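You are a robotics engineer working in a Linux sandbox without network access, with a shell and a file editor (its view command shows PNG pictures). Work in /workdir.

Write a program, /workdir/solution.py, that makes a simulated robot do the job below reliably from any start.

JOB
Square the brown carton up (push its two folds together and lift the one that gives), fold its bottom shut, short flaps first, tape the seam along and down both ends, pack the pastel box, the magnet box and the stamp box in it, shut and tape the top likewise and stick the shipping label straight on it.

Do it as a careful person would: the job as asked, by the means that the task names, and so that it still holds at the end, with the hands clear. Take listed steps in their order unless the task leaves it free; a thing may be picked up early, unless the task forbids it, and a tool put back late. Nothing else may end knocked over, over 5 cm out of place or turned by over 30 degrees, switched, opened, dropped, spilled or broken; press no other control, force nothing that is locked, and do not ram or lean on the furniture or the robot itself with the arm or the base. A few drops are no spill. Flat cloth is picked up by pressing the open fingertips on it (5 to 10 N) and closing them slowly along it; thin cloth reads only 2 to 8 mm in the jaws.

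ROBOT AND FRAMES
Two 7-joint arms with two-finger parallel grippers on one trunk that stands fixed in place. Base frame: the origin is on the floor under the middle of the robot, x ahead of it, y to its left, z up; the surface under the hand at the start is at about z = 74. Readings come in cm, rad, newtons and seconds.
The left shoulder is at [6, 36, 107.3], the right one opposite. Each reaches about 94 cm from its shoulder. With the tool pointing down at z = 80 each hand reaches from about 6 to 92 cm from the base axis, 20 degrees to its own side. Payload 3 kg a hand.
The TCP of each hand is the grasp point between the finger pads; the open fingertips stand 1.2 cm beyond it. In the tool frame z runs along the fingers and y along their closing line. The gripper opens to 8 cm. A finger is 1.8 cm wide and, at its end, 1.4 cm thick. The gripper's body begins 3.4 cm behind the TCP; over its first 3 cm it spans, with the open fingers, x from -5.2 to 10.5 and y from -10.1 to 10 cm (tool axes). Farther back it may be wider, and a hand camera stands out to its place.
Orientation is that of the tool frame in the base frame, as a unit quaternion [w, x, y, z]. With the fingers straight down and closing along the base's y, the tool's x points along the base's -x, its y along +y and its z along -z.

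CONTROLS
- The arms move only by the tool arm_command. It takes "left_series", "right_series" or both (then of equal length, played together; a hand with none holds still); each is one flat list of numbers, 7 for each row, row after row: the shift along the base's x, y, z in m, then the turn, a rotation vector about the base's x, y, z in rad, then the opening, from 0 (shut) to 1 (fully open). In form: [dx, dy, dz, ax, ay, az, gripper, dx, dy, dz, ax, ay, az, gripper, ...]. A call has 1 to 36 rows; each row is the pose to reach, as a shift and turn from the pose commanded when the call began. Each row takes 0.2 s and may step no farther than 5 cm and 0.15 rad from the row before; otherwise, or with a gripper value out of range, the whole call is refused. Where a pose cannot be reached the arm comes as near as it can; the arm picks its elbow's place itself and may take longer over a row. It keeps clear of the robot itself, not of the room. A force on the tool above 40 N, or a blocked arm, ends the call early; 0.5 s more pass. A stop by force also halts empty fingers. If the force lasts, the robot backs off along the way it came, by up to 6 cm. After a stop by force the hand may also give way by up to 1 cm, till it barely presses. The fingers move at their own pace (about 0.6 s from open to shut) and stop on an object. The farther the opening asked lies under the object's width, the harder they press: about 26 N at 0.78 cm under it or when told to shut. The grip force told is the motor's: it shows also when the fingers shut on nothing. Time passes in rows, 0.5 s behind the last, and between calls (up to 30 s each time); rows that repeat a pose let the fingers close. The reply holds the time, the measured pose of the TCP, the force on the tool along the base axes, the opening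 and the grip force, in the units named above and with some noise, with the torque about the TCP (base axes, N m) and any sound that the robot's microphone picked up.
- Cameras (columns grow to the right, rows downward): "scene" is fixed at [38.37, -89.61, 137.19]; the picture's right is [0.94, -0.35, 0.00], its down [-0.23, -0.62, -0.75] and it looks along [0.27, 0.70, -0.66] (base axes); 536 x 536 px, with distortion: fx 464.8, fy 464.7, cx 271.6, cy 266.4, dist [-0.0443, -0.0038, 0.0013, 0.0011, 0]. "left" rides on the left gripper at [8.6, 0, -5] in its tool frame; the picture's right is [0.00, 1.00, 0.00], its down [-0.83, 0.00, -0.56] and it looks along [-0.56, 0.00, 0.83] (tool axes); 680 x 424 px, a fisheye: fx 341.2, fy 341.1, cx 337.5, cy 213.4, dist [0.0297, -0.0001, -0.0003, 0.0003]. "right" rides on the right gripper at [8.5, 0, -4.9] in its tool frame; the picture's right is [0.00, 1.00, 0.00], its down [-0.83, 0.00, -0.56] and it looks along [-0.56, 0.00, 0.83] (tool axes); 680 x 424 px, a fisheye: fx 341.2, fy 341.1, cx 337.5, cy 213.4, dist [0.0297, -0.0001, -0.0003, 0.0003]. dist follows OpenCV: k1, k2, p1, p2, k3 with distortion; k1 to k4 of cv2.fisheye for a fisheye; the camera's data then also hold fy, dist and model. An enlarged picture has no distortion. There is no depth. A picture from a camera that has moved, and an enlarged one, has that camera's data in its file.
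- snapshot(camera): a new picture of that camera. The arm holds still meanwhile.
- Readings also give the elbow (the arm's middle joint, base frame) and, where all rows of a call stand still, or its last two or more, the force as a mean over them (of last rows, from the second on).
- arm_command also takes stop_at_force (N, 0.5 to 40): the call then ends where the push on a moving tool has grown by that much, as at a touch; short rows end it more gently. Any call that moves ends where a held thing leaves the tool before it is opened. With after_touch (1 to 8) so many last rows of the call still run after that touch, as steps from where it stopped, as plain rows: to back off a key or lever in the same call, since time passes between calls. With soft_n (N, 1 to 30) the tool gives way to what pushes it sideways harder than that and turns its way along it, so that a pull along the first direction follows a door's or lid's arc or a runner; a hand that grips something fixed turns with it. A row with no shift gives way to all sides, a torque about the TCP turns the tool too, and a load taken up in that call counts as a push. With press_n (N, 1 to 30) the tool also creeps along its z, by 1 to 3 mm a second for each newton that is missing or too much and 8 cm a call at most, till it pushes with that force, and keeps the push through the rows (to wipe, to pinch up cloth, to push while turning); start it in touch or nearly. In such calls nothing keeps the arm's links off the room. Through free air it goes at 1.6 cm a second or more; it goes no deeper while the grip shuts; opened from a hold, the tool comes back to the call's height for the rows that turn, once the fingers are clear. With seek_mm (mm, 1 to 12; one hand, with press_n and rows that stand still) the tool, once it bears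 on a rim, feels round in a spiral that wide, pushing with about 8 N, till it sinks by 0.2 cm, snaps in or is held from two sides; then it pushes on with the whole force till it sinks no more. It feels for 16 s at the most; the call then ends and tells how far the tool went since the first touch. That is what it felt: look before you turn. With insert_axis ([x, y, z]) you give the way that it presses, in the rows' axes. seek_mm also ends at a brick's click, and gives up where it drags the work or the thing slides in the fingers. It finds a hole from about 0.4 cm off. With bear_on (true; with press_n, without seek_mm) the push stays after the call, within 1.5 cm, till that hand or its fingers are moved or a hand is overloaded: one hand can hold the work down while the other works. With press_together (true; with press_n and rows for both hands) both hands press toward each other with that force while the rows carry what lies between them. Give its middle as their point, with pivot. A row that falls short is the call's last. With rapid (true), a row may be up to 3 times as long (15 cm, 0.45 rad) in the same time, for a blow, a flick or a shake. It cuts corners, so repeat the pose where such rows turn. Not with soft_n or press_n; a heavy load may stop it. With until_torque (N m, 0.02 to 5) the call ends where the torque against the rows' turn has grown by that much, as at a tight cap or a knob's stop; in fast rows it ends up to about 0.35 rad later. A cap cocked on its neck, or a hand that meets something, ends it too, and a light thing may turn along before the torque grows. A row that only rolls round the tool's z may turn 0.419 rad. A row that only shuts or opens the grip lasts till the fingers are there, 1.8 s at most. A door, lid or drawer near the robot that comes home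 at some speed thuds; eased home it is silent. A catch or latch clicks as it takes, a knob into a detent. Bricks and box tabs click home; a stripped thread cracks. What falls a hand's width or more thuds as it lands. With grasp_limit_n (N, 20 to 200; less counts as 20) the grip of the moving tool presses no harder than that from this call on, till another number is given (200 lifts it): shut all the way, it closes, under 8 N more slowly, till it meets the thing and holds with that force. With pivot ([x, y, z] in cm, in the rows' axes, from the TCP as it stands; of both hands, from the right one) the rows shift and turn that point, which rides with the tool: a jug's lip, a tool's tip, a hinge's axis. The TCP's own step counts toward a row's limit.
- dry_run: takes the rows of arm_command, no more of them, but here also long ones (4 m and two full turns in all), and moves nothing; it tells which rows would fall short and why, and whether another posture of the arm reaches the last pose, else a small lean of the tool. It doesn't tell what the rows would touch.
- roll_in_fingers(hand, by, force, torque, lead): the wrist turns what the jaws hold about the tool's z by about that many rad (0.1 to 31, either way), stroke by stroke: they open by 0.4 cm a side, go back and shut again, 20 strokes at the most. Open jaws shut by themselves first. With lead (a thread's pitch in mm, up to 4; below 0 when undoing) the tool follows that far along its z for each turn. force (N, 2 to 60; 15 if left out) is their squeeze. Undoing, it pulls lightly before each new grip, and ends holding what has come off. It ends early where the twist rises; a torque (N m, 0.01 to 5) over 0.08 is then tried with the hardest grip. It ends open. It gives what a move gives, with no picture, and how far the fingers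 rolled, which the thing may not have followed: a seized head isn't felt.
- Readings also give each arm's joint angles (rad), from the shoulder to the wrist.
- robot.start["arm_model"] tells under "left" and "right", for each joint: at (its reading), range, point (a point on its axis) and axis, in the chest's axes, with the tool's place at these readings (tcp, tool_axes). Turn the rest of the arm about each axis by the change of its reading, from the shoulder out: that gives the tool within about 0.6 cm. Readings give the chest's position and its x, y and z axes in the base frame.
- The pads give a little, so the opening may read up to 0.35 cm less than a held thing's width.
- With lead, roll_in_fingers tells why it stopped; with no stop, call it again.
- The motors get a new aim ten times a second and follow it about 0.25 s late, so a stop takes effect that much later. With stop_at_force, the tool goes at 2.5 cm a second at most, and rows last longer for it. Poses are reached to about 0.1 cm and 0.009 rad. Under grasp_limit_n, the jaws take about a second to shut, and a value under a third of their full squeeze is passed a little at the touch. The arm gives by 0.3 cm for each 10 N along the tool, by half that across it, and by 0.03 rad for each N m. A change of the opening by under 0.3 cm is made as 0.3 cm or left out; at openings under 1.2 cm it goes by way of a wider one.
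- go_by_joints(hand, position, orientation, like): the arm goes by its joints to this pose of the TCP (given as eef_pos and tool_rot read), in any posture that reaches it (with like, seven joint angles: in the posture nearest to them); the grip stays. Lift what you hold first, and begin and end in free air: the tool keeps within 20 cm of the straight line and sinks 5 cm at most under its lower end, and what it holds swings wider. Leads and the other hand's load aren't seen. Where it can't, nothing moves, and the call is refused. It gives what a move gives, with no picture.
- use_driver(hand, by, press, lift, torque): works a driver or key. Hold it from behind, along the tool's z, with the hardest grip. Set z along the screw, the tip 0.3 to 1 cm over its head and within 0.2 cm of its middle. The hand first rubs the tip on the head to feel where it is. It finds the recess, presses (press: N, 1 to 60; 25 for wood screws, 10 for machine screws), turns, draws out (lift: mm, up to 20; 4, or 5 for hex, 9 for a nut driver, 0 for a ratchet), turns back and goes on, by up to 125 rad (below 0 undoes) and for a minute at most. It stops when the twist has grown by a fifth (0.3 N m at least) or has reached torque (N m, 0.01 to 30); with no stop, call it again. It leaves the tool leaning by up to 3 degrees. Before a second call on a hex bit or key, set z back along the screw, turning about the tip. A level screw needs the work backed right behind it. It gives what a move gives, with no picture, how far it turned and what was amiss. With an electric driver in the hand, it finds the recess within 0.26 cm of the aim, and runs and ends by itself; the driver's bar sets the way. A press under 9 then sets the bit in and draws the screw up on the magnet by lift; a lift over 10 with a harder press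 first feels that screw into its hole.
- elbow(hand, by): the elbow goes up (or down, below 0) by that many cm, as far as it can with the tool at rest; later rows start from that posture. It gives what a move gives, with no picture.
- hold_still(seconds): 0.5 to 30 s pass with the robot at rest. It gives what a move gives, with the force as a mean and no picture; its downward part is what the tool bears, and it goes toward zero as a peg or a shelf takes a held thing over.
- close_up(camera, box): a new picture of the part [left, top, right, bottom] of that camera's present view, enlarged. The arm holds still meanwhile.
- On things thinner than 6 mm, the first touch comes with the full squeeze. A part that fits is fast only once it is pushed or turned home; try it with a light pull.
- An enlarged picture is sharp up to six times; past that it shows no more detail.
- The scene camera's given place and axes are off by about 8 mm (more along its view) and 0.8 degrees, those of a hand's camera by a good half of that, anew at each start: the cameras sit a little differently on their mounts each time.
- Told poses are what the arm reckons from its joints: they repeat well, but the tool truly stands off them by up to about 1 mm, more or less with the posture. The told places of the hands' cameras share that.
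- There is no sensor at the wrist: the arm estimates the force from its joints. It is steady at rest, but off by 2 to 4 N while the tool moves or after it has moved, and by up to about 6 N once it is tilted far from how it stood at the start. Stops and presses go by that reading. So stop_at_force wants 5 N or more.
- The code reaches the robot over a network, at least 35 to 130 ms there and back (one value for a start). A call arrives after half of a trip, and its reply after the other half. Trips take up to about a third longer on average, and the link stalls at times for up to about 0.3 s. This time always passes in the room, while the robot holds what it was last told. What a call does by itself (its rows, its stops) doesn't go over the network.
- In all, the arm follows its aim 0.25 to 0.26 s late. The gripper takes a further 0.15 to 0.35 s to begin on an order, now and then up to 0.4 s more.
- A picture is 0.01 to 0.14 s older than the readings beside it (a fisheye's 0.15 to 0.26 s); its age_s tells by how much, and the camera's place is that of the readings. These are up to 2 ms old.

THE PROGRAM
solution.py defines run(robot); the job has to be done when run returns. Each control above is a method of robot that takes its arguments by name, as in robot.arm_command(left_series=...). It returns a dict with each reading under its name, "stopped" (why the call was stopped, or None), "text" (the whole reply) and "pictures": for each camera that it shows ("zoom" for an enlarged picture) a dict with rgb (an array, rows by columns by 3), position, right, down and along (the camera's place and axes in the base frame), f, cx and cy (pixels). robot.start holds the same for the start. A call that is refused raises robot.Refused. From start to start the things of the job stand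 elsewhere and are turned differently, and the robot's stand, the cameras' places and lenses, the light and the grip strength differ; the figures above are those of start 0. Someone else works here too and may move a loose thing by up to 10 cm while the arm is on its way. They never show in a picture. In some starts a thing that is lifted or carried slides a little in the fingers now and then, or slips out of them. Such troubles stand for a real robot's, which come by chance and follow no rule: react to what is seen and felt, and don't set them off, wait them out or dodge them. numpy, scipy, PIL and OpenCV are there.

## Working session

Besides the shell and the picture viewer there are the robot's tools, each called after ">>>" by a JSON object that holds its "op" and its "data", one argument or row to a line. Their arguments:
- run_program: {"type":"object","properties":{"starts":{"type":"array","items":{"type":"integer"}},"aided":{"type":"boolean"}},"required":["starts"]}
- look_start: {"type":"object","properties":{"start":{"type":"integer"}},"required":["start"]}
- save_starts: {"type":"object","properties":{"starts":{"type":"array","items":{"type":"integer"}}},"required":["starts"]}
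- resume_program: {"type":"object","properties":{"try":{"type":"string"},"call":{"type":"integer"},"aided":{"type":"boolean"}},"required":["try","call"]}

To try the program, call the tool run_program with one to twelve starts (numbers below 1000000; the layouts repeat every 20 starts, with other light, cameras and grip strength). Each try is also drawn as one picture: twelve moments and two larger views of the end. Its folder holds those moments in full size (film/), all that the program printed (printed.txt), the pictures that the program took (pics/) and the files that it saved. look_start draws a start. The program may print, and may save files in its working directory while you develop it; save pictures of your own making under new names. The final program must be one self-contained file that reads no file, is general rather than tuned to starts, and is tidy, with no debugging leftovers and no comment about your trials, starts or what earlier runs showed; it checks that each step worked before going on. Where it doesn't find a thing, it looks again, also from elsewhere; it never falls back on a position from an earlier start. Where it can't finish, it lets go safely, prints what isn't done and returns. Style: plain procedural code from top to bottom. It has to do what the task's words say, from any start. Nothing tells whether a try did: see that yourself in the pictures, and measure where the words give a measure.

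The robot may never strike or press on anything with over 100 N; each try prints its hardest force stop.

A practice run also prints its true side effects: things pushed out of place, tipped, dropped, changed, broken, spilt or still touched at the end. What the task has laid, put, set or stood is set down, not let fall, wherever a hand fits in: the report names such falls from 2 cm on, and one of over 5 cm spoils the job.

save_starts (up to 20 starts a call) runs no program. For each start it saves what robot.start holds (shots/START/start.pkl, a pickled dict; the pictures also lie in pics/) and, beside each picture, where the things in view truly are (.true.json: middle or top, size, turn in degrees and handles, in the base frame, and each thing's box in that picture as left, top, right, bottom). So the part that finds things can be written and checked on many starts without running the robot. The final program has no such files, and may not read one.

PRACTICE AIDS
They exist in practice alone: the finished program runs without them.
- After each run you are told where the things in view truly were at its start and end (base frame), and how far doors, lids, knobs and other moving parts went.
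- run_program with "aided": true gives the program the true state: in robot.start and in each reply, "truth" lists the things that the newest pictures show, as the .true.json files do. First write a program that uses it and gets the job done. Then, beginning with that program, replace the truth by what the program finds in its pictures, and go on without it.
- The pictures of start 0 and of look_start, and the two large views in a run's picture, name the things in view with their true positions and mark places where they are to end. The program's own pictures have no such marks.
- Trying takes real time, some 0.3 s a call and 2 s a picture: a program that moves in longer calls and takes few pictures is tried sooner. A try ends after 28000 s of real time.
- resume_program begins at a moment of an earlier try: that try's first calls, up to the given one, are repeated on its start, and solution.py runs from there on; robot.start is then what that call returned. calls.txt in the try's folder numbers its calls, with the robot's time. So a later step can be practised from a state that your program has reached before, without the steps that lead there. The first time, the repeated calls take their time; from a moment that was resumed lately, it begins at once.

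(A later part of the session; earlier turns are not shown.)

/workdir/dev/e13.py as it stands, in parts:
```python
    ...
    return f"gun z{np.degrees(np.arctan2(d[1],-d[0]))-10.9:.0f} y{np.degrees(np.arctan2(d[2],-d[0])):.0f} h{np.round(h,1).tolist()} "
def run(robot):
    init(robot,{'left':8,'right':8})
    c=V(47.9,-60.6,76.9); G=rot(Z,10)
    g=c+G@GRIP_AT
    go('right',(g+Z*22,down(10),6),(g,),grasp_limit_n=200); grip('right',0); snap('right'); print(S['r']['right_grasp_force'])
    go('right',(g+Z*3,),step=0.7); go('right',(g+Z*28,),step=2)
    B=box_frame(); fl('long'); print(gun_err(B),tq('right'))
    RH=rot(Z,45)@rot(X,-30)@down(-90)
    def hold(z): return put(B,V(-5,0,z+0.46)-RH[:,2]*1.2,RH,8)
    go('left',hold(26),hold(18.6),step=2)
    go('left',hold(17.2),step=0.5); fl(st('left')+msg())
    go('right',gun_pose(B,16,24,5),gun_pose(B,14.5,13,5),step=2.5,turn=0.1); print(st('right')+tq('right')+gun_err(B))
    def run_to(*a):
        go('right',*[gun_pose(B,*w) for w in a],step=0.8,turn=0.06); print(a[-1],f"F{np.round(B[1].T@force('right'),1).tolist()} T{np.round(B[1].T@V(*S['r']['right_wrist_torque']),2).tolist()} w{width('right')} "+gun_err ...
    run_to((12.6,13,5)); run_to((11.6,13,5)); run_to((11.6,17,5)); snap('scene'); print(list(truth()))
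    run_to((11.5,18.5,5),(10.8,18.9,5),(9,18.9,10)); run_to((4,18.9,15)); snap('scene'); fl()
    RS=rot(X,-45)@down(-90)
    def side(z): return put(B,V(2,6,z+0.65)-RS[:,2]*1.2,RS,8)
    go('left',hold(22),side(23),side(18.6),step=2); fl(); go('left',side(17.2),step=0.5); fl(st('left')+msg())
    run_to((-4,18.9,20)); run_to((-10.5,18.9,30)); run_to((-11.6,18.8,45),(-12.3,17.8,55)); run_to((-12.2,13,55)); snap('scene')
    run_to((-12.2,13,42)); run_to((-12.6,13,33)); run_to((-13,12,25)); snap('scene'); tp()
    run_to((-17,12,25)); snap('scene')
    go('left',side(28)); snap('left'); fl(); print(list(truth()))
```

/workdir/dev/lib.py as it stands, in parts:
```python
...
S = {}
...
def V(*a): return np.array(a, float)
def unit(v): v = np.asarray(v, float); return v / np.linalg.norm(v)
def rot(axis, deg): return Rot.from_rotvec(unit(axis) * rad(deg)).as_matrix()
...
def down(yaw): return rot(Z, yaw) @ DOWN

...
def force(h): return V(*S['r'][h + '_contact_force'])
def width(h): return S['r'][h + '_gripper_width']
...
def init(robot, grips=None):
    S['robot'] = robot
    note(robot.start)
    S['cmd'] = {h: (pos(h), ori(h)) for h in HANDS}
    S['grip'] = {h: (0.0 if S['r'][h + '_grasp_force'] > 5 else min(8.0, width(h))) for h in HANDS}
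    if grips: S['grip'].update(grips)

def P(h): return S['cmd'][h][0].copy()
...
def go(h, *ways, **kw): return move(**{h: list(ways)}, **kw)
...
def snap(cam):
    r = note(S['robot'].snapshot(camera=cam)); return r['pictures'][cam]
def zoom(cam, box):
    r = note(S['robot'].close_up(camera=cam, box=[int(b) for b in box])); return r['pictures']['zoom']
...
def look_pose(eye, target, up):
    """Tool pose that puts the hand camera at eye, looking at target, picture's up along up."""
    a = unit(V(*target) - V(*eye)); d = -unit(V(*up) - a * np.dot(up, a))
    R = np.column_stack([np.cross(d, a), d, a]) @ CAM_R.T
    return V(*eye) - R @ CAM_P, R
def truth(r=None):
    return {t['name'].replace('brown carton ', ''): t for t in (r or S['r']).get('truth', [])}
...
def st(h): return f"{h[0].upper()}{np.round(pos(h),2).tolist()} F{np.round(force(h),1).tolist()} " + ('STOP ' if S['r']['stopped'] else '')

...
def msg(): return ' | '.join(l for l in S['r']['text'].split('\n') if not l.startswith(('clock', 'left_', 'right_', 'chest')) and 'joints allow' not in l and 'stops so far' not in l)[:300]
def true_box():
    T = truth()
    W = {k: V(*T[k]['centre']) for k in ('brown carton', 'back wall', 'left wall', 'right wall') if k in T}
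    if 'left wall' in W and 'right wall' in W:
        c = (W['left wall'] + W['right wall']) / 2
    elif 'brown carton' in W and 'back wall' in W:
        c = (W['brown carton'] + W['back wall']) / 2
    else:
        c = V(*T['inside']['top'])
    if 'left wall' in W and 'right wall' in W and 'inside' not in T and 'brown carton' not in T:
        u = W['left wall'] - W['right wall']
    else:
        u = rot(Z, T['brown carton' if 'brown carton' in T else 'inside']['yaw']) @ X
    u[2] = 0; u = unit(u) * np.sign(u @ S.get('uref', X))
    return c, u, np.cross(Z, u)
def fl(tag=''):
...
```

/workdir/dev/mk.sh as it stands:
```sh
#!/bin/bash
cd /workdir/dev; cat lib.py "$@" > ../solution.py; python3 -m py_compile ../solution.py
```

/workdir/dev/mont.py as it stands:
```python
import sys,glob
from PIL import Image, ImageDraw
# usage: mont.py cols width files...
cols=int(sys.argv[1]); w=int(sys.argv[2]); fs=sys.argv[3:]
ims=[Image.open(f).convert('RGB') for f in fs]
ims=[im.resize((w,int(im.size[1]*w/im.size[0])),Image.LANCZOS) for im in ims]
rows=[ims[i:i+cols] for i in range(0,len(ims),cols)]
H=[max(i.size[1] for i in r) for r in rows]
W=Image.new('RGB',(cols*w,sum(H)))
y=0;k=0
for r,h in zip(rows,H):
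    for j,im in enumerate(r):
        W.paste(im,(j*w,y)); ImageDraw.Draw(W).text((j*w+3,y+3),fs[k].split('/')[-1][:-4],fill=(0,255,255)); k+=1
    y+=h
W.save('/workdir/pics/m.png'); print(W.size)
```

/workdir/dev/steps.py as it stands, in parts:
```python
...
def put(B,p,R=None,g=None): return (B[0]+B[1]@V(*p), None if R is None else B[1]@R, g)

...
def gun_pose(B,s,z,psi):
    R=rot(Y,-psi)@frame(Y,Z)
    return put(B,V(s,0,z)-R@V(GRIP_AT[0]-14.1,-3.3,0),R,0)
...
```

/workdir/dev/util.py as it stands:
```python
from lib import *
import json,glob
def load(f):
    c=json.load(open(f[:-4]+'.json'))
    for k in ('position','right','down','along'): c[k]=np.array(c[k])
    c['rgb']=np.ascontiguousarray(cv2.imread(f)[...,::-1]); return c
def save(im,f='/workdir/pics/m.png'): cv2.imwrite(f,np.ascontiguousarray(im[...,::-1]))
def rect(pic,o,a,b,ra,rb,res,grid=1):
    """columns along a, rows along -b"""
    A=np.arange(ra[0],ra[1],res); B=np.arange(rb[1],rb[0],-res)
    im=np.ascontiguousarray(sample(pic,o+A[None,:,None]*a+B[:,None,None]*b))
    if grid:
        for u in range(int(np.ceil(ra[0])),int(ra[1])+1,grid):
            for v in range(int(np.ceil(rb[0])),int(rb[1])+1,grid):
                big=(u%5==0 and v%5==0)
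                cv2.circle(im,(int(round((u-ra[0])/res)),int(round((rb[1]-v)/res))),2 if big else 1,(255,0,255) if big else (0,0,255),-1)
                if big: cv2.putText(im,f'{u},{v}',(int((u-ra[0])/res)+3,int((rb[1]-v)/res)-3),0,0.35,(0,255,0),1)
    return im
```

>>> {"op": "resume_program", "data": {
  "try": "runs/019_start12",
  "call": 79,
  "aided": true
}}

```text
start 12: the program crashed; ended at 159 s after 6 calls; force stops 0; side effects: parcel gun is still touched; picture: runs/021_start12/film.png
truly, at the start (base frame, cm): brown carton middle [45.3, -21.1, 74.2], turned -91.0 degrees; pastel box middle [35.9, 8.7, 75.3], turned -77.0 degrees; brown carton inside top [40.8, -21.0, 81.8], turned -91.0 degrees; magnet box middle [46.0, -1.3, 75.6], turned 80.0 degrees; stamp box middle [59.0, -2.4, 75.8], turned 85.0 degrees; shipping label middle [51.2, 12.8, 81.5], turned -90.0 degrees; brown carton back top flap middle [53.8, -36.3, 75.1], turned to 0.0 degrees (shut 90.0, open 0.0); brown carton back wall middle [44.9, -36.1, 75.1], turned to 178.0 degrees (shut 90.0, open 0.0); carton leaflet middle [76.6, -24.3, 87.3], turned -90.0 degrees; brown carton right wall middle [44.9, -39.6, 74.4], turned to 2.0 degrees (shut 90.0, open 0.0); brown carton front top flap middle [54.1, -21.3, 74.2], turned to 0.0 degrees (shut 90.0, open 0.0); brown carton left top flap middle [53.8, -17.8, 74.8], turned to 0.0 degrees (shut 90.0, open 0.0); label feeder middle [53.8, 12.8, 77.7], turned -90.0 degrees; brown carton left wall middle [45.3, -17.6, 74.8], turned to 2.0 degrees (shut 90.0, open 0.0); brown carton back bottom flap middle [36.1, -35.9, 75.1], turned to 0.0 degrees (shut 90.0, open 0.0); brown carton right bottom flap middle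 [36.4, -39.4, 74.4], turned to -0.0 degrees (shut 90.0, open 0.0)
truly, at the end (base frame, cm): brown carton middle [51.1, -27.8, 86.6], turned 20.0 degrees; pastel box middle [35.9, 8.7, 75.3], turned -77.0 degrees; brown carton inside top [48.5, -20.6, 91.1], turned 20.0 degrees; magnet box middle [46.0, -1.3, 75.6], turned 80.0 degrees; stamp box middle [59.0, -2.4, 75.8], turned 85.0 degrees; shipping label middle [51.2, 12.8, 81.5], turned -90.0 degrees; red tape gun middle [47.9, -60.6, 104.9], turned 10.0 degrees; brown carton back bottom flap middle [47.0, -16.0, 94.3], turned to 47.4 degrees (shut 90.0, open 0.0); brown carton back wall middle [46.0, -13.3, 86.6], turned to 91.0 degrees (shut 90.0, open 0.0); brown carton right bottom flap middle [55.5, -18.0, 91.4], turned to 88.6 degrees (shut 90.0, open 0.0); brown carton left bottom flap middle [41.7, -23.2, 91.5], turned to 87.5 degrees (shut 90.0, open 0.0); brown carton front bottom flap middle [50.1, -25.2, 94.3], turned to 47.6 degrees (shut 90.0, open 0.0); brown carton right wall middle [59.1, -16.7, 86.6], turned to 89.0 degrees (shut 90.0, open 0.0); brown carton left wall middle [38.1, -24.4, 86.6], turned to 89.0 degrees (shut 90.0, open 0.0); brown carton back top flap middle [46.0, -13.4, 77.8], turned to 1.1 degrees (shut 90.0, open 0.0); brown carton right top flap middle [59.1, -16.7, 78.2], turned to 0.0 degrees (shut 90.0, open 0.0)
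truly, parts that move: brown carton back top flap turns from 90 (shut) to 0 (open) degrees: 0 at the start, 0 to 1.1 on the way, 1.1 at the end; brown carton back wall turns from 90 (shut) to 0 (open) degrees: 178 at the start, 91 to 178 on the way, 91 at the end; brown carton right wall turns from 90 (shut) to 0 (open) degrees: 2 at the start, 2 to 89 on the way, 89 at the end; brown carton front top flap turns from 90 (shut) to 0 (open) degrees: 0 at the start, 0 to 1.2 on the way, 1.2 at the end; brown carton left top flap turns from 90 (shut) to 0 (open) degrees: 0 at the start, 0 to 0 on the way, 0 at the end; brown carton left wall turns from 90 (shut) to 0 (open) degrees: 2 at the start, 2 to 89 on the way, 89 at the end; brown carton back bottom flap turns from 90 (shut) to 0 (open) degrees: 0 at the start, 0 to 47.4 on the way, 47.4 at the end; brown carton right bottom flap turns from 90 (shut) to 0 (open) degrees: -0 at the start, -0 to 88.6 on the way, 88.6 at the end
33.9
Traceback (most recent call last):
  File "solution.py", line 228, in run
    B=box_frame(); fl('long'); print(gun_err(B),tq('right'))
  File "solution.py", line 177, in box_frame
    c,u,v=true_box(); c[2]=TABLE
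          ~~~~~~~~^^
  File "solution.py", line 159, in true_box
    c = V(*T['inside']['top'])
           ~^^^^^^^^^^
KeyError: 'inside'
```

```bash
cd /workdir/dev; python3 - <<'E'
s=open('lib.py').read()
a=s.index('def true_box():'); b=s.index('def fl(')
s=s[:a]+'''def true_box():
    T = truth()
    us = [V(*t['axis']) if k.split()[0] in ('front', 'back') else np.cross(Z, t['axis']) for k, t in T.items() if k.endswith('flap')]
    u = sum(w * np.sign(w @ us[0]) for w in us)
    u[2] = 0; u = unit(u) * np.sign(u @ S.get('uref', X)); v = np.cross(Z, u)
    pv = {k: V(*t['pivot']) for k, t in T.items() if k.endswith('flap')}
    pv.update({k.replace('brown carton', 'front'): V(*t['centre']) for k, t in T.items() if k in ('brown carton', 'back wall', 'left wall', 'right wall')})
    L = [p for k, p in pv.items() if k.split()[0] in ('front', 'back')]; E = [p for k, p in pv.items() if k.split()[0] in ('left', 'right')]
    c = u * np.mean([p @ u for p in L]) + v * np.mean([p @ v for p in E])
    return c, u, v
'''+s[b:]
open('lib.py','w').write(s)
E
./mk.sh steps.py e13.py; sed -i 's/^def run(robot):/def run(robot):/' e13.py
```

```text
(no output)
```

>>> {"op": "resume_program", "data": {
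  "try": "runs/019_start12",
  "call": 79,
  "aided": true
}}

```text
start 12: the program ran to its end; ended at 206 s after 31 calls; force stops 0; side effects: parcel gun is still touched; picture: runs/022_start12/film.png
truly, at the start (base frame, cm): brown carton middle [45.3, -21.1, 74.2], turned -91.0 degrees; pastel box middle [35.9, 8.7, 75.3], turned -77.0 degrees; brown carton inside top [40.8, -21.0, 81.8], turned -91.0 degrees; magnet box middle [46.0, -1.3, 75.6], turned 80.0 degrees; stamp box middle [59.0, -2.4, 75.8], turned 85.0 degrees; shipping label middle [51.2, 12.8, 81.5], turned -90.0 degrees; brown carton back top flap middle [53.8, -36.3, 75.1], turned to 0.0 degrees (shut 90.0, open 0.0); brown carton back wall middle [44.9, -36.1, 75.1], turned to 178.0 degrees (shut 90.0, open 0.0); carton leaflet middle [76.6, -24.3, 87.3], turned -90.0 degrees; brown carton right wall middle [44.9, -39.6, 74.4], turned to 2.0 degrees (shut 90.0, open 0.0); brown carton front top flap middle [54.1, -21.3, 74.2], turned to 0.0 degrees (shut 90.0, open 0.0); brown carton left top flap middle [53.8, -17.8, 74.8], turned to 0.0 degrees (shut 90.0, open 0.0); label feeder middle [53.8, 12.8, 77.7], turned -90.0 degrees; brown carton left wall middle [45.3, -17.6, 74.8], turned to 2.0 degrees (shut 90.0, open 0.0); brown carton back bottom flap middle [36.1, -35.9, 75.1], turned to 0.0 degrees (shut 90.0, open 0.0); brown carton right bottom flap middle [36.4, -39.4, 74.4], turned to -0.0 degrees (shut 90.0, open 0.0)
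truly, at the end (base frame, cm): brown carton middle [53.2, -26.6, 86.6], turned 22.0 degrees; brown carton inside top [50.4, -19.5, 91.1], turned 22.0 degrees; magnet box middle [46.0, -1.3, 75.6], turned 80.0 degrees; stamp box middle [59.0, -2.4, 75.8], turned 85.0 degrees; shipping label middle [51.2, 12.8, 81.5], turned -90.0 degrees; red tape gun middle [31.3, -26.7, 100.9], turned 20.0 degrees; brown carton back bottom flap middle [49.1, -15.8, 91.7], turned to 90.3 degrees (shut 90.0, open 0.0); brown carton right bottom flap middle [57.3, -16.6, 91.3], turned to 90.0 degrees (shut 90.0, open 0.0); brown carton left bottom flap middle [43.7, -22.2, 91.3], turned to 90.0 degrees (shut 90.0, open 0.0); brown carton front bottom flap middle [51.8, -23.0, 91.7], turned to 90.3 degrees (shut 90.0, open 0.0); brown carton back wall middle [47.7, -12.2, 86.6], turned to 91.0 degrees (shut 90.0, open 0.0); brown carton right wall middle [60.8, -15.2, 86.6], turned to 89.0 degrees (shut 90.0, open 0.0); brown carton left wall middle [40.1, -23.6, 86.6], turned to 89.0 degrees (shut 90.0, open 0.0); brown carton back top flap middle [47.8, -12.4, 77.8], turned to 2.1 degrees (shut 90.0, open 0.0); carton leaflet middle [76.6, -24.3, 87.3], turned -90.0 degrees; label feeder middle [53.8, 12.8, 77.7], turned -90.0 degrees
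truly, parts that move: brown carton back top flap turns from 90 (shut) to 0 (open) degrees: 0 at the start, 0 to 3.6 on the way, 2.1 at the end; brown carton back wall turns from 90 (shut) to 0 (open) degrees: 178 at the start, 90.9 to 178 on the way, 91 at the end; brown carton right wall turns from 90 (shut) to 0 (open) degrees: 2 at the start, 2 to 89.1 on the way, 89 at the end; brown carton front top flap turns from 90 (shut) to 0 (open) degrees: 0 at the start, 0 to 1.2 on the way, 0.7 at the end; brown carton left top flap turns from 90 (shut) to 0 (open) degrees: 0 at the start, 0 to 0 on the way, 0 at the end; brown carton left wall turns from 90 (shut) to 0 (open) degrees: 2 at the start, 2 to 89 on the way, 89 at the end; brown carton back bottom flap turns from 90 (shut) to 0 (open) degrees: 0 at the start, 0 to 90.3 on the way, 90.3 at the end; brown carton right bottom flap turns from 90 (shut) to 0 (open) degrees: -0 at the start, -0 to 90 on the way, 90 at the end
.6, -20.5, 0.0] y20 th89 b:?,89,48,47 t:0,0,1,1 
gun z-0 y0 h[4.7, -0.0, 0.0]  T[-0.13, 0.2, -0.02] 
L[43.29, -22.11, 93.34] F[2.4, -0.8, 13.5]  c[48.4, -20.2, -0.0] y20 th89 b:?,90,90,90 t:0,0,0,3 
R[63.72, -15.04, 105.91] F[-3.4, 0.8, -3.2] T[-0.13, 0.2, -0.3] gun z-0 y0 h[4.7, -0.0, -0.0] 
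(12.6, 13, 5) F[-1.9, -0.5, -3.8] T[0.1, 0.18, -0.11] w2.19 gun z-0 y0 h[4.7, -0.0, -0.0] 
(11.6, 13, 5) F[3.6, -0.0, -2.8] T[-0.09, -0.96, -0.29] w2.21 gun z0 y1 h[4.7, -0.0, -0.1] heard: rip
(11.6, 17, 5) F[2.5, 0.7, -4.8] T[0.19, -0.73, -0.45] w2.21 gun z0 y0 h[4.7, -0.1, -0.0] heard: rip
['brown carton', 'inside', 'magnet box', 'stamp box', 'left bottom flap', 'front bottom flap', 'back bottom flap', 'red tape gun', 'left wall', 'back wall', 'right bottom flap', 'left top flap', 'right wall', 'back top flap', 'front top flap', 'right top flap']
(9, 18.9, 10) F[-0.6, 1.1, 5.2] T[0.04, -0.0, -0.03] w2.19 gun z0 y0 h[4.7, -0.0, 0.0] heard: rip
(4, 18.9, 15) F[-0.7, -0.2, 5.1] T[-0.05, -0.19, -0.1] w2.19 gun z-0 y0 h[4.8, 0.0, -0.0] heard: rip, rip
 c[48.4, -20.2, -0.0] y20 th89 b:90,?,90,90 t:0,0,0,3 
 c[48.4, -20.3, 0.0] y20 th89 b:90,?,90,90 t:0,0,1,3 
L[48.08, -13.49, 93.36] F[0.9, -0.2, 13.7]  c[48.4, -20.2, 0.0] y20 th89 b:90,?,90,90 t:0,0,1,3 
(-4, 18.9, 20) F[-1.4, 1.6, 3.9] T[-0.02, -0.31, -0.29] w2.19 gun z-1 y0 h[4.7, 0.0, -0.0] heard: rip, rip
(-10.5, 18.9, 30) F[-1.3, 1.3, 4.8] T[-0.01, -0.49, -0.25] w2.19 gun z0 y1 h[4.7, -0.0, 0.0] heard: rip, rip
(-12.3, 17.8, 55) F[-3.4, 1.0, -3.5] T[-0.07, 0.48, -0.27] w2.19 gun z-1 y0 h[4.7, 0.0, 0.0] heard: rip
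(-12.2, 13, 55) F[-2.9, 0.4, -3.2] T[-0.0, 0.31, -0.29] w2.24 gun z-2 y1 h[4.7, 0.2, -0.0] 
(-12.2, 13, 42) F[-3.3, -0.2, -3.8] T[0.04, 0.23, -0.48] w2.22 gun z-1 y-0 h[4.7, 0.1, 0.0] 
(-12.6, 13, 33) F[-3.8, 1.0, -4.1] T[-0.02, 0.23, -0.42] w2.21 gun z-1 y0 h[4.7, 0.1, 0.1] 
(-13, 12, 25) F[-2.6, 1.5, -2.9] T[-0.07, 0.18, -0.19] w2.21 gun z-2 y-0 h[4.8, 0.1, 0.1] 
   {'name': 'red tape gun', 'centre': [35.0, -25.4, 100.9], 'size': [30.7, 12.5, 5.8], 'yaw': 20.0, 'tilt': 90, 'handles': [[29.9, -27.3, 108.7]]}
(-17, 12, 25) F[-1.6, 1.3, -3.2] T[0.07, 0.19, -0.1] w2.21 gun z-1 y0 h[4.8, 0.0, 0.1] 
 c[50.4, -19.4, 0.0] y22 th89 b:90,90,90,90 t:?,?,1,2 
['brown carton', 'inside', 'magnet box', 'stamp box', 'shipping label', 'red tape gun', 'back bottom flap', 'right bottom flap', 'left bottom flap', 'front bottom flap', 'back wall', 'right wall', 'left wall', 'back top flap', 'front top flap', 'carton leaflet']
```

```bash
cd /workdir; ls runs/022_start12/pics | grep png;  python3 - <<'E'
import sys; sys.path.insert(0,'dev')
from util import *
fs=sorted(glob.glob('runs/022_start12/pics/*_scene.png'))[1:]
ims=[cv2.resize(load(f)['rgb'][170:390,100:340],None,fx=2.1,fy=2.1,interpolation=cv2.INTER_CUBIC) for f in fs]
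l=load(sorted(glob.glob('runs/022_start12/pics/*_left.png'))[-1])['rgb']
ims.append(cv2.resize(l,ims[0].shape[1::-1]))
save(np.vstack([np.hstack(ims[:3]),np.hstack(ims[3:6])]))
E
```

```text
115_right.png
118_scene.png
126_scene.png
129_scene.png
137_scene.png
141_scene.png
143_scene.png
145_left.png
```

View /workdir/pics/m.png

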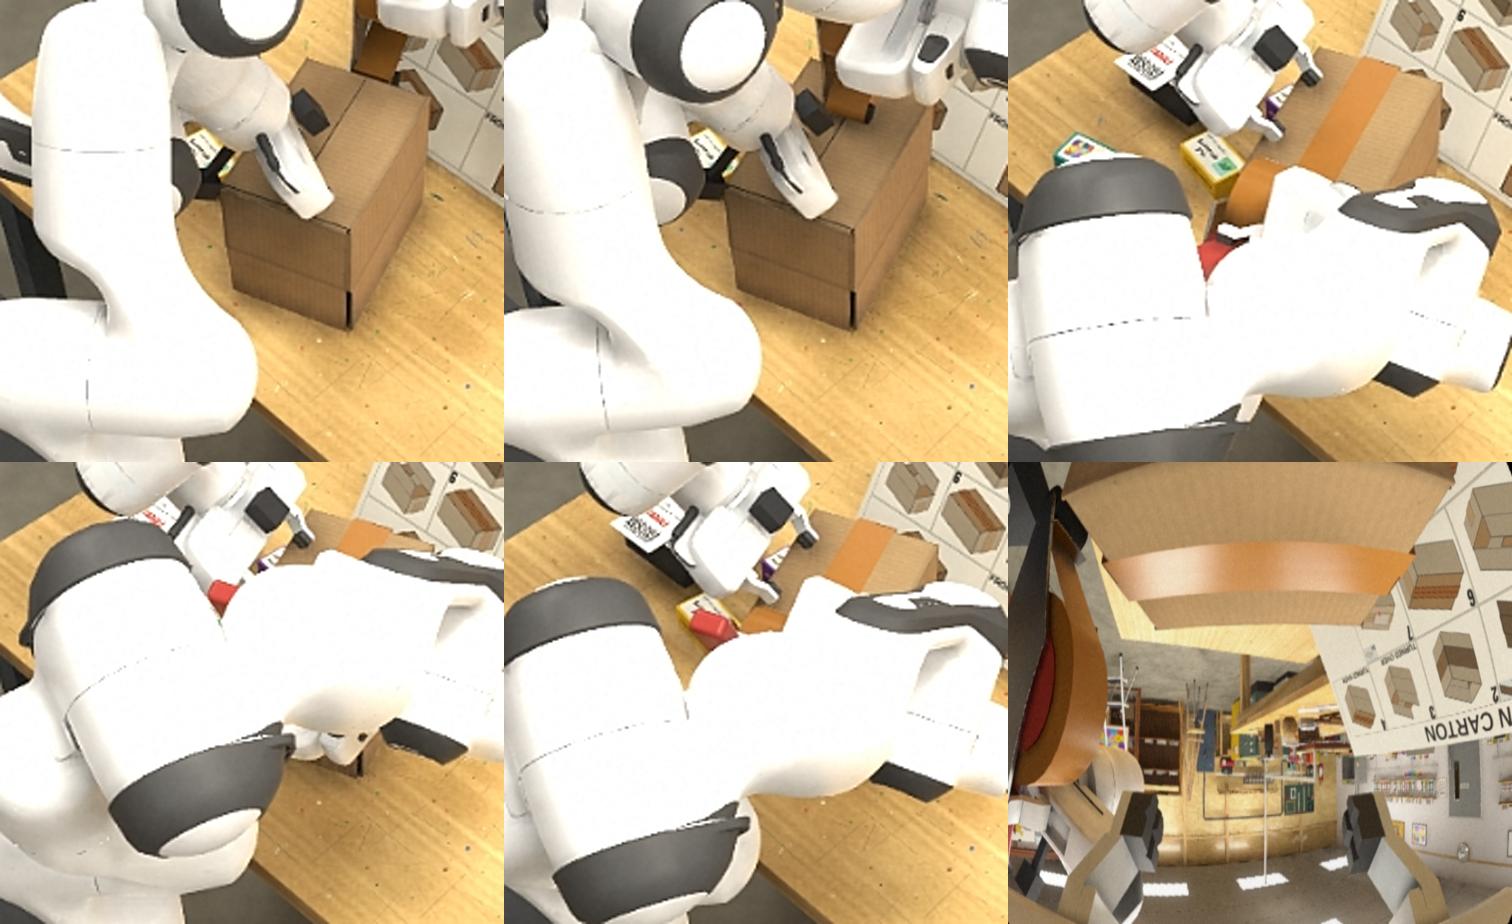

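```bash
cd /workdir/dev; cat > e14.py <<'E'
def run(robot):
    init(robot,{'left':8,'right':0})
    B=(V(50.4,-19.5,74),rot(Z,22))
    go('right',(P('right')+V(-1,-4,3),))
    e=put(B,(-16,17,20))[0]; t=put(B,(-12,0,14))[0]
    go('left',look_pose(e,t,-Z)); print(msg()); zoom('left',[187,63,487,363])
    go('right',(V(45,-55,108),down(10)),step=2.5)
    go('left',look_pose(put(B,(-24,10,26))[0],t,-Z)); print(msg()); zoom('left',[187,63,487,363])
    go('left',(P('left')+V(0,25,10),))
    print(st('right'))
    go('right',(V(62,-45,112),))
    go('right',look_pose(put(B,(20,-12,30))[0],put(B,(11,0,14))[0],-Z),step=2.5); snap('right'); print(msg())
E
./mk.sh steps.py e14.py; cat ../runs/022_start12/calls.txt | sed -n '80,200p' | tr '\n' ';' | sed 's/ s arm_command//g'
```

```text
80 152.7;81 154.1;82 154.2 s snapshot;83 155.9;84 159.2;85 159.3 s snapshot;86 164.7;87 165.9;88 171.9;89 173.1;90 174.2;91 175.8;92 175.9 s snapshot;93 178.3;94 180.9;95 181.0 s snapshot;96 184.2;97 185.4;98 188.7;99 192.0;100 195.6;101 197.6;102 197.8 s snapshot;103 199.6;104 201.1;105 202.3;106 202.4 s snapshot;107 204.1;108 204.2 s snapshot;109 205.4;110 205.5 s snapshot;
```

>>> {"op": "resume_program", "data": {
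  "try": "runs/022_start12",
  "call": 110,
  "aided": false
}}

```text
start 12: the program ran to its end; ended at 222 s after 10 calls; force stops 0; side effects: parcel gun is still touched; picture: runs/023_start12/film.png
truly, at the start (base frame, cm): brown carton middle [45.3, -21.1, 74.2], turned -91.0 degrees; pastel box middle [35.9, 8.7, 75.3], turned -77.0 degrees; brown carton inside top [40.8, -21.0, 81.8], turned -91.0 degrees; magnet box middle [46.0, -1.3, 75.6], turned 80.0 degrees; stamp box middle [59.0, -2.4, 75.8], turned 85.0 degrees; shipping label middle [51.2, 12.8, 81.5], turned -90.0 degrees; brown carton back top flap middle [53.8, -36.3, 75.1], turned to 0.0 degrees (shut 90.0, open 0.0); brown carton back wall middle [44.9, -36.1, 75.1], turned to 178.0 degrees (shut 90.0, open 0.0); carton leaflet middle [76.6, -24.3, 87.3], turned -90.0 degrees; brown carton right wall middle [44.9, -39.6, 74.4], turned to 2.0 degrees (shut 90.0, open 0.0); brown carton front top flap middle [54.1, -21.3, 74.2], turned to 0.0 degrees (shut 90.0, open 0.0); brown carton left top flap middle [53.8, -17.8, 74.8], turned to 0.0 degrees (shut 90.0, open 0.0); label feeder middle [53.8, 12.8, 77.7], turned -90.0 degrees; brown carton left wall middle [45.3, -17.6, 74.8], turned to 2.0 degrees (shut 90.0, open 0.0); brown carton back bottom flap middle [36.1, -35.9, 75.1], turned to 0.0 degrees (shut 90.0, open 0.0); brown carton right bottom flap middle [36.4, -39.4, 74.4], turned to -0.0 degrees (shut 90.0, open 0.0)
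truly, at the end (base frame, cm): brown carton middle [53.2, -26.6, 86.6], turned 22.0 degrees; pastel box middle [35.9, 8.7, 75.3], turned -77.0 degrees; brown carton inside top [50.4, -19.5, 91.1], turned 22.0 degrees; magnet box middle [46.0, -1.3, 75.6], turned 80.0 degrees; stamp box middle [59.0, -2.4, 75.8], turned 85.0 degrees; shipping label middle [51.2, 12.8, 81.5], turned -90.0 degrees; red tape gun middle [60.7, -17.5, 101.0], turned 148.0 degrees; brown carton right bottom flap middle [57.3, -16.6, 91.3], turned to 90.0 degrees (shut 90.0, open 0.0); brown carton right wall middle [60.8, -15.2, 86.6], turned to 89.0 degrees (shut 90.0, open 0.0); brown carton front bottom flap middle [51.8, -23.0, 91.7], turned to 90.3 degrees (shut 90.0, open 0.0); brown carton back bottom flap middle [49.1, -15.8, 91.7], turned to 90.3 degrees (shut 90.0, open 0.0); carton leaflet middle [76.6, -24.3, 87.3], turned -90.0 degrees; brown carton right top flap middle [60.8, -15.2, 78.2], turned to 0.0 degrees (shut 90.0, open 0.0); brown carton back wall middle [47.7, -12.2, 86.6], turned to 91.0 degrees (shut 90.0, open 0.0); brown carton left bottom flap middle [43.7, -22.2, 91.3], turned to 90.0 degrees (shut 90.0, open 0.0); brown carton front top flap middle [53.2, -26.5, 77.8], turned to 0.7 degrees (shut 90.0, open 0.0)
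truly, parts that move: brown carton back top flap turns from 90 (shut) to 0 (open) degrees: 0 at the start, 0 to 3.6 on the way, 2.1 at the end; brown carton back wall turns from 90 (shut) to 0 (open) degrees: 178 at the start, 90.9 to 178 on the way, 91 at the end; brown carton right wall turns from 90 (shut) to 0 (open) degrees: 2 at the start, 2 to 89.1 on the way, 89 at the end; brown carton front top flap turns from 90 (shut) to 0 (open) degrees: 0 at the start, 0 to 1.2 on the way, 0.7 at the end; brown carton left top flap turns from 90 (shut) to 0 (open) degrees: 0 at the start, 0 to 0 on the way, 0 at the end; brown carton left wall turns from 90 (shut) to 0 (open) degrees: 2 at the start, 2 to 89.1 on the way, 89 at the end; brown carton back bottom flap turns from 90 (shut) to 0 (open) degrees: 0 at the start, 0 to 90.3 on the way, 90.3 at the end; brown carton right bottom flap turns from 90 (shut) to 0 (open) degrees: -0 at the start, -0 to 90 on the way, 90 at the end


R[44.96, -55.07, 107.96] F[-0.3, 0.0, -4.1] 
taken
```

```bash
cd /workdir; python3 dev/mont.py 3 500 runs/023_start12/pics/*.png
```

```text
(1500, 811)
```

View /workdir/pics/m.png

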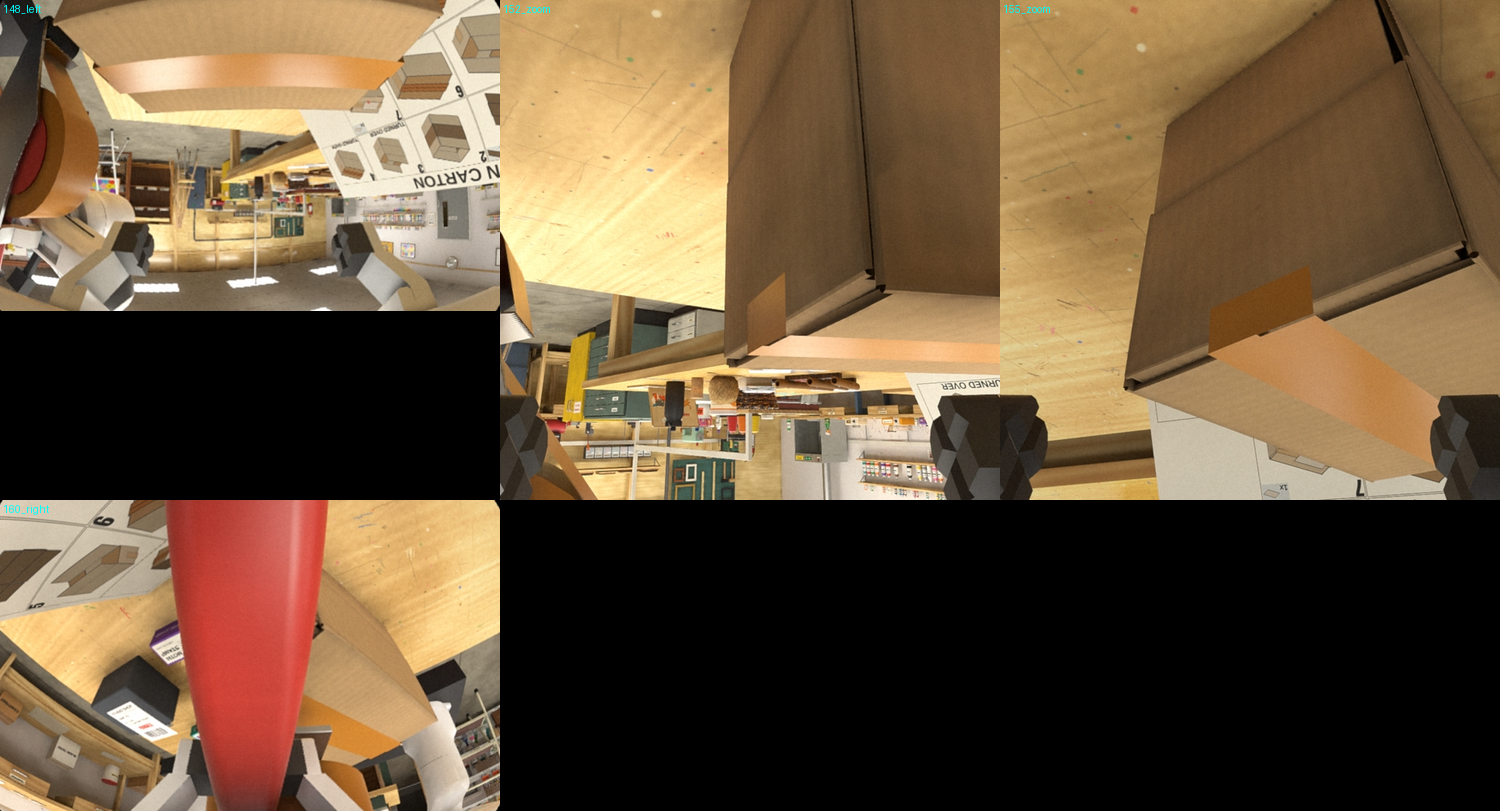

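```bash
cd /workdir/dev; cat > e15.py <<'E'
def run(robot):
    init(robot,{'left':8,'right':0})
    B=(V(48.55,-20.55,74),rot(Z,20))
    RS=rot(X,-45)@down(-90)
    def side(z): return put(B,V(2,6,z+0.65)-RS[:,2]*1.2,RS,8)
    go('left',side(17.0)); snap('scene')
    def run_to(*a):
        go('right',*[gun_pose(B,*w) for w in a],step=0.8,turn=0.06); T=truth()
        print(a[-1],f"F{np.round(B[1].T@force('right'),1).tolist()} T{np.round((B[1].T@V(*S['r']['right_wrist_torque']))[1],2)} w{width('right')} L{np.round(B[1].T@force('left'),0).tolist()}",np.round(B[1].T@(V(*T['back wall']['centre'])-B[0]),1).tolist() if 'back wall' in T else '', T.get('back top flap',{}).get('now'),msg()[:60])
    run_to((-4,18.9,20)); run_to((-10.5,18.9,30)); run_to((-11.3,19.0,45)); run_to((-12.0,18.7,58)); run_to((-12.4,17.8,62)); 
    for z in (16.5,15,13,11.5,10): run_to((-12.3,z,62))
    for p in (54,48,42,36,30): run_to((-12.3,10,p))
    run_to((-17,10,30))
    go('left',side(28))
    go('right',(P('right')+V(-1,-4,6),),(V(45,-55,108),down(10)),step=2.5)
    go('left',look_pose(put(B,(-24,10,26))[0],put(B,(-12,0,14))[0],-Z)); print(msg()); zoom('left',[187,63,487,363])
    go('left',(P('left')+V(0,15,10),),look_pose(put(B,(19,14,28))[0],put(B,(12,0,14))[0],-Z)); print(msg()); zoom('left',[187,63,487,363])
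E
./mk.sh steps.py e15.py
```

```text
(no output)
```

>>> {"op": "resume_program", "data": {
  "try": "runs/022_start12",
  "call": 97,
  "aided": true
}}

```text
start 12: the program ran to its end; ended at 224 s after 24 calls; force stops 0; side effects: parcel gun is still touched; picture: runs/024_start12/film.png
truly, at the start (base frame, cm): brown carton middle [45.3, -21.1, 74.2], turned -91.0 degrees; pastel box middle [35.9, 8.7, 75.3], turned -77.0 degrees; brown carton inside top [40.8, -21.0, 81.8], turned -91.0 degrees; magnet box middle [46.0, -1.3, 75.6], turned 80.0 degrees; stamp box middle [59.0, -2.4, 75.8], turned 85.0 degrees; shipping label middle [51.2, 12.8, 81.5], turned -90.0 degrees; brown carton back top flap middle [53.8, -36.3, 75.1], turned to 0.0 degrees (shut 90.0, open 0.0); brown carton back wall middle [44.9, -36.1, 75.1], turned to 178.0 degrees (shut 90.0, open 0.0); carton leaflet middle [76.6, -24.3, 87.3], turned -90.0 degrees; brown carton right wall middle [44.9, -39.6, 74.4], turned to 2.0 degrees (shut 90.0, open 0.0); brown carton front top flap middle [54.1, -21.3, 74.2], turned to 0.0 degrees (shut 90.0, open 0.0); brown carton left top flap middle [53.8, -17.8, 74.8], turned to 0.0 degrees (shut 90.0, open 0.0); label feeder middle [53.8, 12.8, 77.7], turned -90.0 degrees; brown carton left wall middle [45.3, -17.6, 74.8], turned to 2.0 degrees (shut 90.0, open 0.0); brown carton back bottom flap middle [36.1, -35.9, 75.1], turned to 0.0 degrees (shut 90.0, open 0.0); brown carton right bottom flap middle [36.4, -39.4, 74.4], turned to -0.0 degrees (shut 90.0, open 0.0)
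truly, at the end (base frame, cm): brown carton middle [52.2, -26.7, 86.6], turned 22.0 degrees; pastel box middle [35.9, 8.7, 75.3], turned -77.0 degrees; brown carton inside top [49.2, -19.6, 91.1], turned 22.0 degrees; magnet box middle [46.0, -1.3, 75.6], turned 80.0 degrees; stamp box middle [59.0, -2.4, 75.8], turned 85.0 degrees; shipping label middle [51.2, 12.8, 81.5], turned -90.0 degrees; red tape gun middle [49.3, -52.6, 107.6], turned 10.0 degrees; brown carton right bottom flap middle [56.1, -16.7, 91.3], turned to 90.0 degrees (shut 90.0, open 0.0); brown carton right wall middle [59.7, -15.3, 86.6], turned to 89.0 degrees (shut 90.0, open 0.0); brown carton back bottom flap middle [48.0, -16.0, 91.7], turned to 90.3 degrees (shut 90.0, open 0.0); brown carton front bottom flap middle [50.7, -23.2, 91.7], turned to 90.3 degrees (shut 90.0, open 0.0); brown carton back wall middle [46.5, -12.4, 86.6], turned to 91.0 degrees (shut 90.0, open 0.0); brown carton right top flap middle [59.7, -15.3, 78.2], turned to 0.0 degrees (shut 90.0, open 0.0); brown carton left bottom flap middle [42.6, -22.4, 91.3], turned to 90.0 degrees (shut 90.0, open 0.0); brown carton back top flap middle [46.6, -12.5, 77.8], turned to 1.1 degrees (shut 90.0, open 0.0); carton leaflet middle [76.6, -24.3, 87.3], turned -90.0 degrees
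truly, parts that move: brown carton back top flap turns from 90 (shut) to 0 (open) degrees: 0 at the start, 0 to 8.4 on the way, 1.1 at the end; brown carton back wall turns from 90 (shut) to 0 (open) degrees: 178 at the start, 90.9 to 178 on the way, 91 at the end; brown carton right wall turns from 90 (shut) to 0 (open) degrees: 2 at the start, 2 to 89.1 on the way, 89 at the end; brown carton front top flap turns from 90 (shut) to 0 (open) degrees: 0 at the start, -2 to 1.2 on the way, -0.9 at the end; brown carton left top flap turns from 90 (shut) to 0 (open) degrees: 0 at the start, 0 to 0 on the way, 0 at the end; brown carton left wall turns from 90 (shut) to 0 (open) degrees: 2 at the start, 2 to 89.1 on the way, 89 at the end; brown carton back bottom flap turns from 90 (shut) to 0 (open) degrees: 0 at the start, 0 to 90.3 on the way, 90.3 at the end; brown carton right bottom flap turns from 90 (shut) to 0 (open) degrees: -0 at the start, -0 to 90 on the way, 90 at the end
(-4, 18.9, 20) F[-2.2, 2.3, 11.5] T-0.3 w2.19 L[0.0, -0.0, 30.0] [0.1, 8.0, 12.6] 2.9 heard: rip, rip
(-10.5, 18.9, 30) F[-2.1, 1.3, 8.0] T-0.71 w2.21 L[0.0, -0.0, 29.0] [0.1, 8.0, 12.6] 3.0 heard: rip, rip
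(-11.3, 19.0, 45) F[-2.7, 0.8, 4.2] T-0.31 w2.21 L[0.0, 0.0, 29.0] [0.1, 8.0, 12.6] 3.2 
(-12.0, 18.7, 58) F[-3.3, -0.6, -1.2] T0.25 w2.19 L[0.0, -1.0, 30.0] [0.0, 8.1, 12.6] 3.4 
(-12.4, 17.8, 62) F[-3.5, 1.0, -2.7] T0.71 w2.19 L[-0.0, -1.0, 29.0] [0.0, 8.1, 12.6] 3.4 heard: rip
(-12.3, 16.5, 62) F[-17.3, 0.4, 11.6] T-0.33 w2.19 L[0.0, -1.0, 30.0] [0.2, 8.1, 12.6] 3.7 
(-12.3, 15, 62) F[-3.5, 1.7, -1.8] T0.28 w2.21 L[1.0, -1.0, 29.0] [0.7, 8.4, 12.6] 5.8 
(-12.3, 13, 62) F[-2.9, 0.4, -2.6] T0.39 w2.21 L[2.0, -0.0, 31.0] [0.7, 8.4, 12.6] 5.8 
(-12.3, 11.5, 62) F[-2.4, 1.0, -2.8] T0.35 w2.21 L[2.0, 0.0, 30.0] [0.7, 8.4, 12.6] 5.8 
(-12.3, 10, 62) F[-2.6, 1.3, -2.8] T0.31 w2.21 L[2.0, 0.0, 30.0] [0.7, 8.4, 12.6] 5.8 
(-12.3, 10, 54) F[-1.9, 2.7, -3.6] T0.19 w2.21 L[2.0, 0.0, 30.0] [0.7, 8.4, 12.6] 5.8 
(-12.3, 10, 48) F[-3.1, 1.8, -4.4] T0.24 w2.21 L[1.0, 0.0, 31.0] [0.7, 8.4, 12.6] 5.8 
(-12.3, 10, 42) F[-2.4, 0.4, -4.1] T0.26 w2.21 L[1.0, -0.0, 31.0] [0.7, 8.4, 12.6] 5.8 
(-12.3, 10, 36) F[-15.8, 1.2, 3.6] T0.67 w2.21 L[2.0, 1.0, 29.0] [0.9, 8.5, 12.6] 7.0 
(-12.3, 10, 30) F[-26.8, -1.2, 15.9] T0.89 w2.22 L[7.0, 2.0, 28.0] [1.3, 8.6, 12.6] 8.4 
(-17, 10, 30) F[-2.9, 0.7, -2.7] T0.28 w2.21 L[7.0, 1.0, 29.0] [1.2, 8.5, 12.6] 7.7 heard: snap
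```

```bash
cd /workdir; python3 dev/mont.py 2 500 runs/024_start12/pics/*zoom.png
```

```text
(1000, 500)
```

View /workdir/pics/m.png

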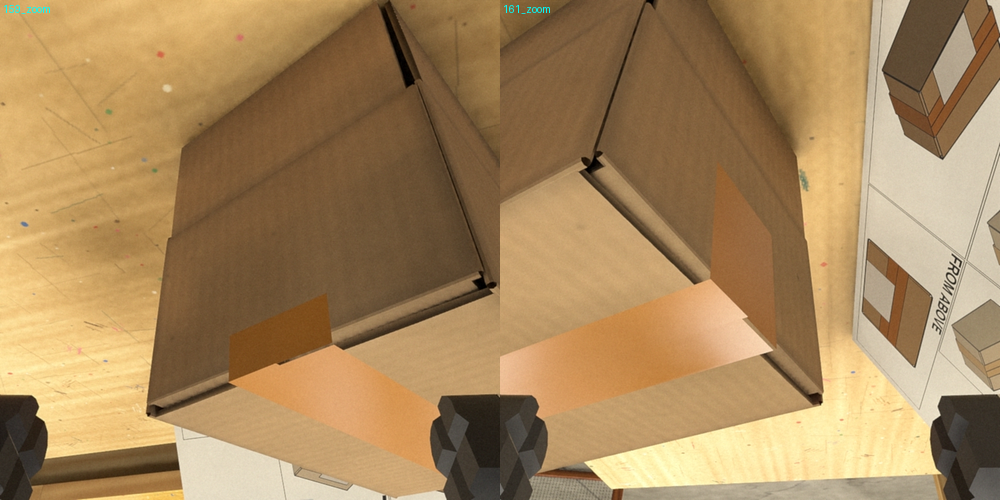

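```bash
cd /workdir/dev; sed -n '98,106p' ../runs/024_start12/calls.txt | tr '\n' ';'; cat > e16.py <<'E'
def run(robot):
    init(robot,{'left':8,'right':0})
    B=(V(48.55,-20.55,74),rot(Z,20))
    def run_to(*a):
        go('right',*[gun_pose(B,*w) for w in a],step=0.8,turn=0.06); T=truth()
        print(a[-1],f"F{np.round(B[1].T@force('right'),1).tolist()} T{np.round((B[1].T@V(*S['r']['right_wrist_torque']))[1],2)} w{width('right')}",np.round(B[1].T@(V(*T['back wall']['centre'])-B[0]),1).tolist()[:2] if 'back wall' in T else '',msg()[:60])
    run_to((-12.4,18.7,62),(-12.9,17.8,62))
    for z in (17,16.2,15.4,14.6): run_to((-12.9,z,62))
    for s in (-12.7,-12.5): run_to((s,14.6,62))
    for z in (13.8,13,12.2,11.4): run_to((-12.5,z,62))
    go('left',(P('left')+V(0,3,8),))
    go('left',look_pose(put(B,(-13,15,22))[0],put(B,(-12,0,14))[0],-Z)); zoom('left',[257,133,417,293])
    run_to((-14,11.4,62)); zoom('left',[257,133,417,293])
    run_to((-14,11.4,45)); run_to((-14,11.4,30)); zoom('left',[257,133,417,293])
    run_to((-14,11.4,15));  zoom('left',[257,133,417,293])
    run_to((-15,10,15));  zoom('left',[257,133,417,293])
    run_to((-17,10,15));  zoom('left',[257,133,417,293])
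E
./mk.sh steps.py e16.py
```

```text
98 186.3 s arm_command;99 186.4 s snapshot;100 189.7 s arm_command;101 192.9 s arm_command;102 195.2 s arm_command;103 197.3 s arm_command;104 198.6 s arm_command;105 199.6 s arm_command;106 200.6 s arm_command;
```

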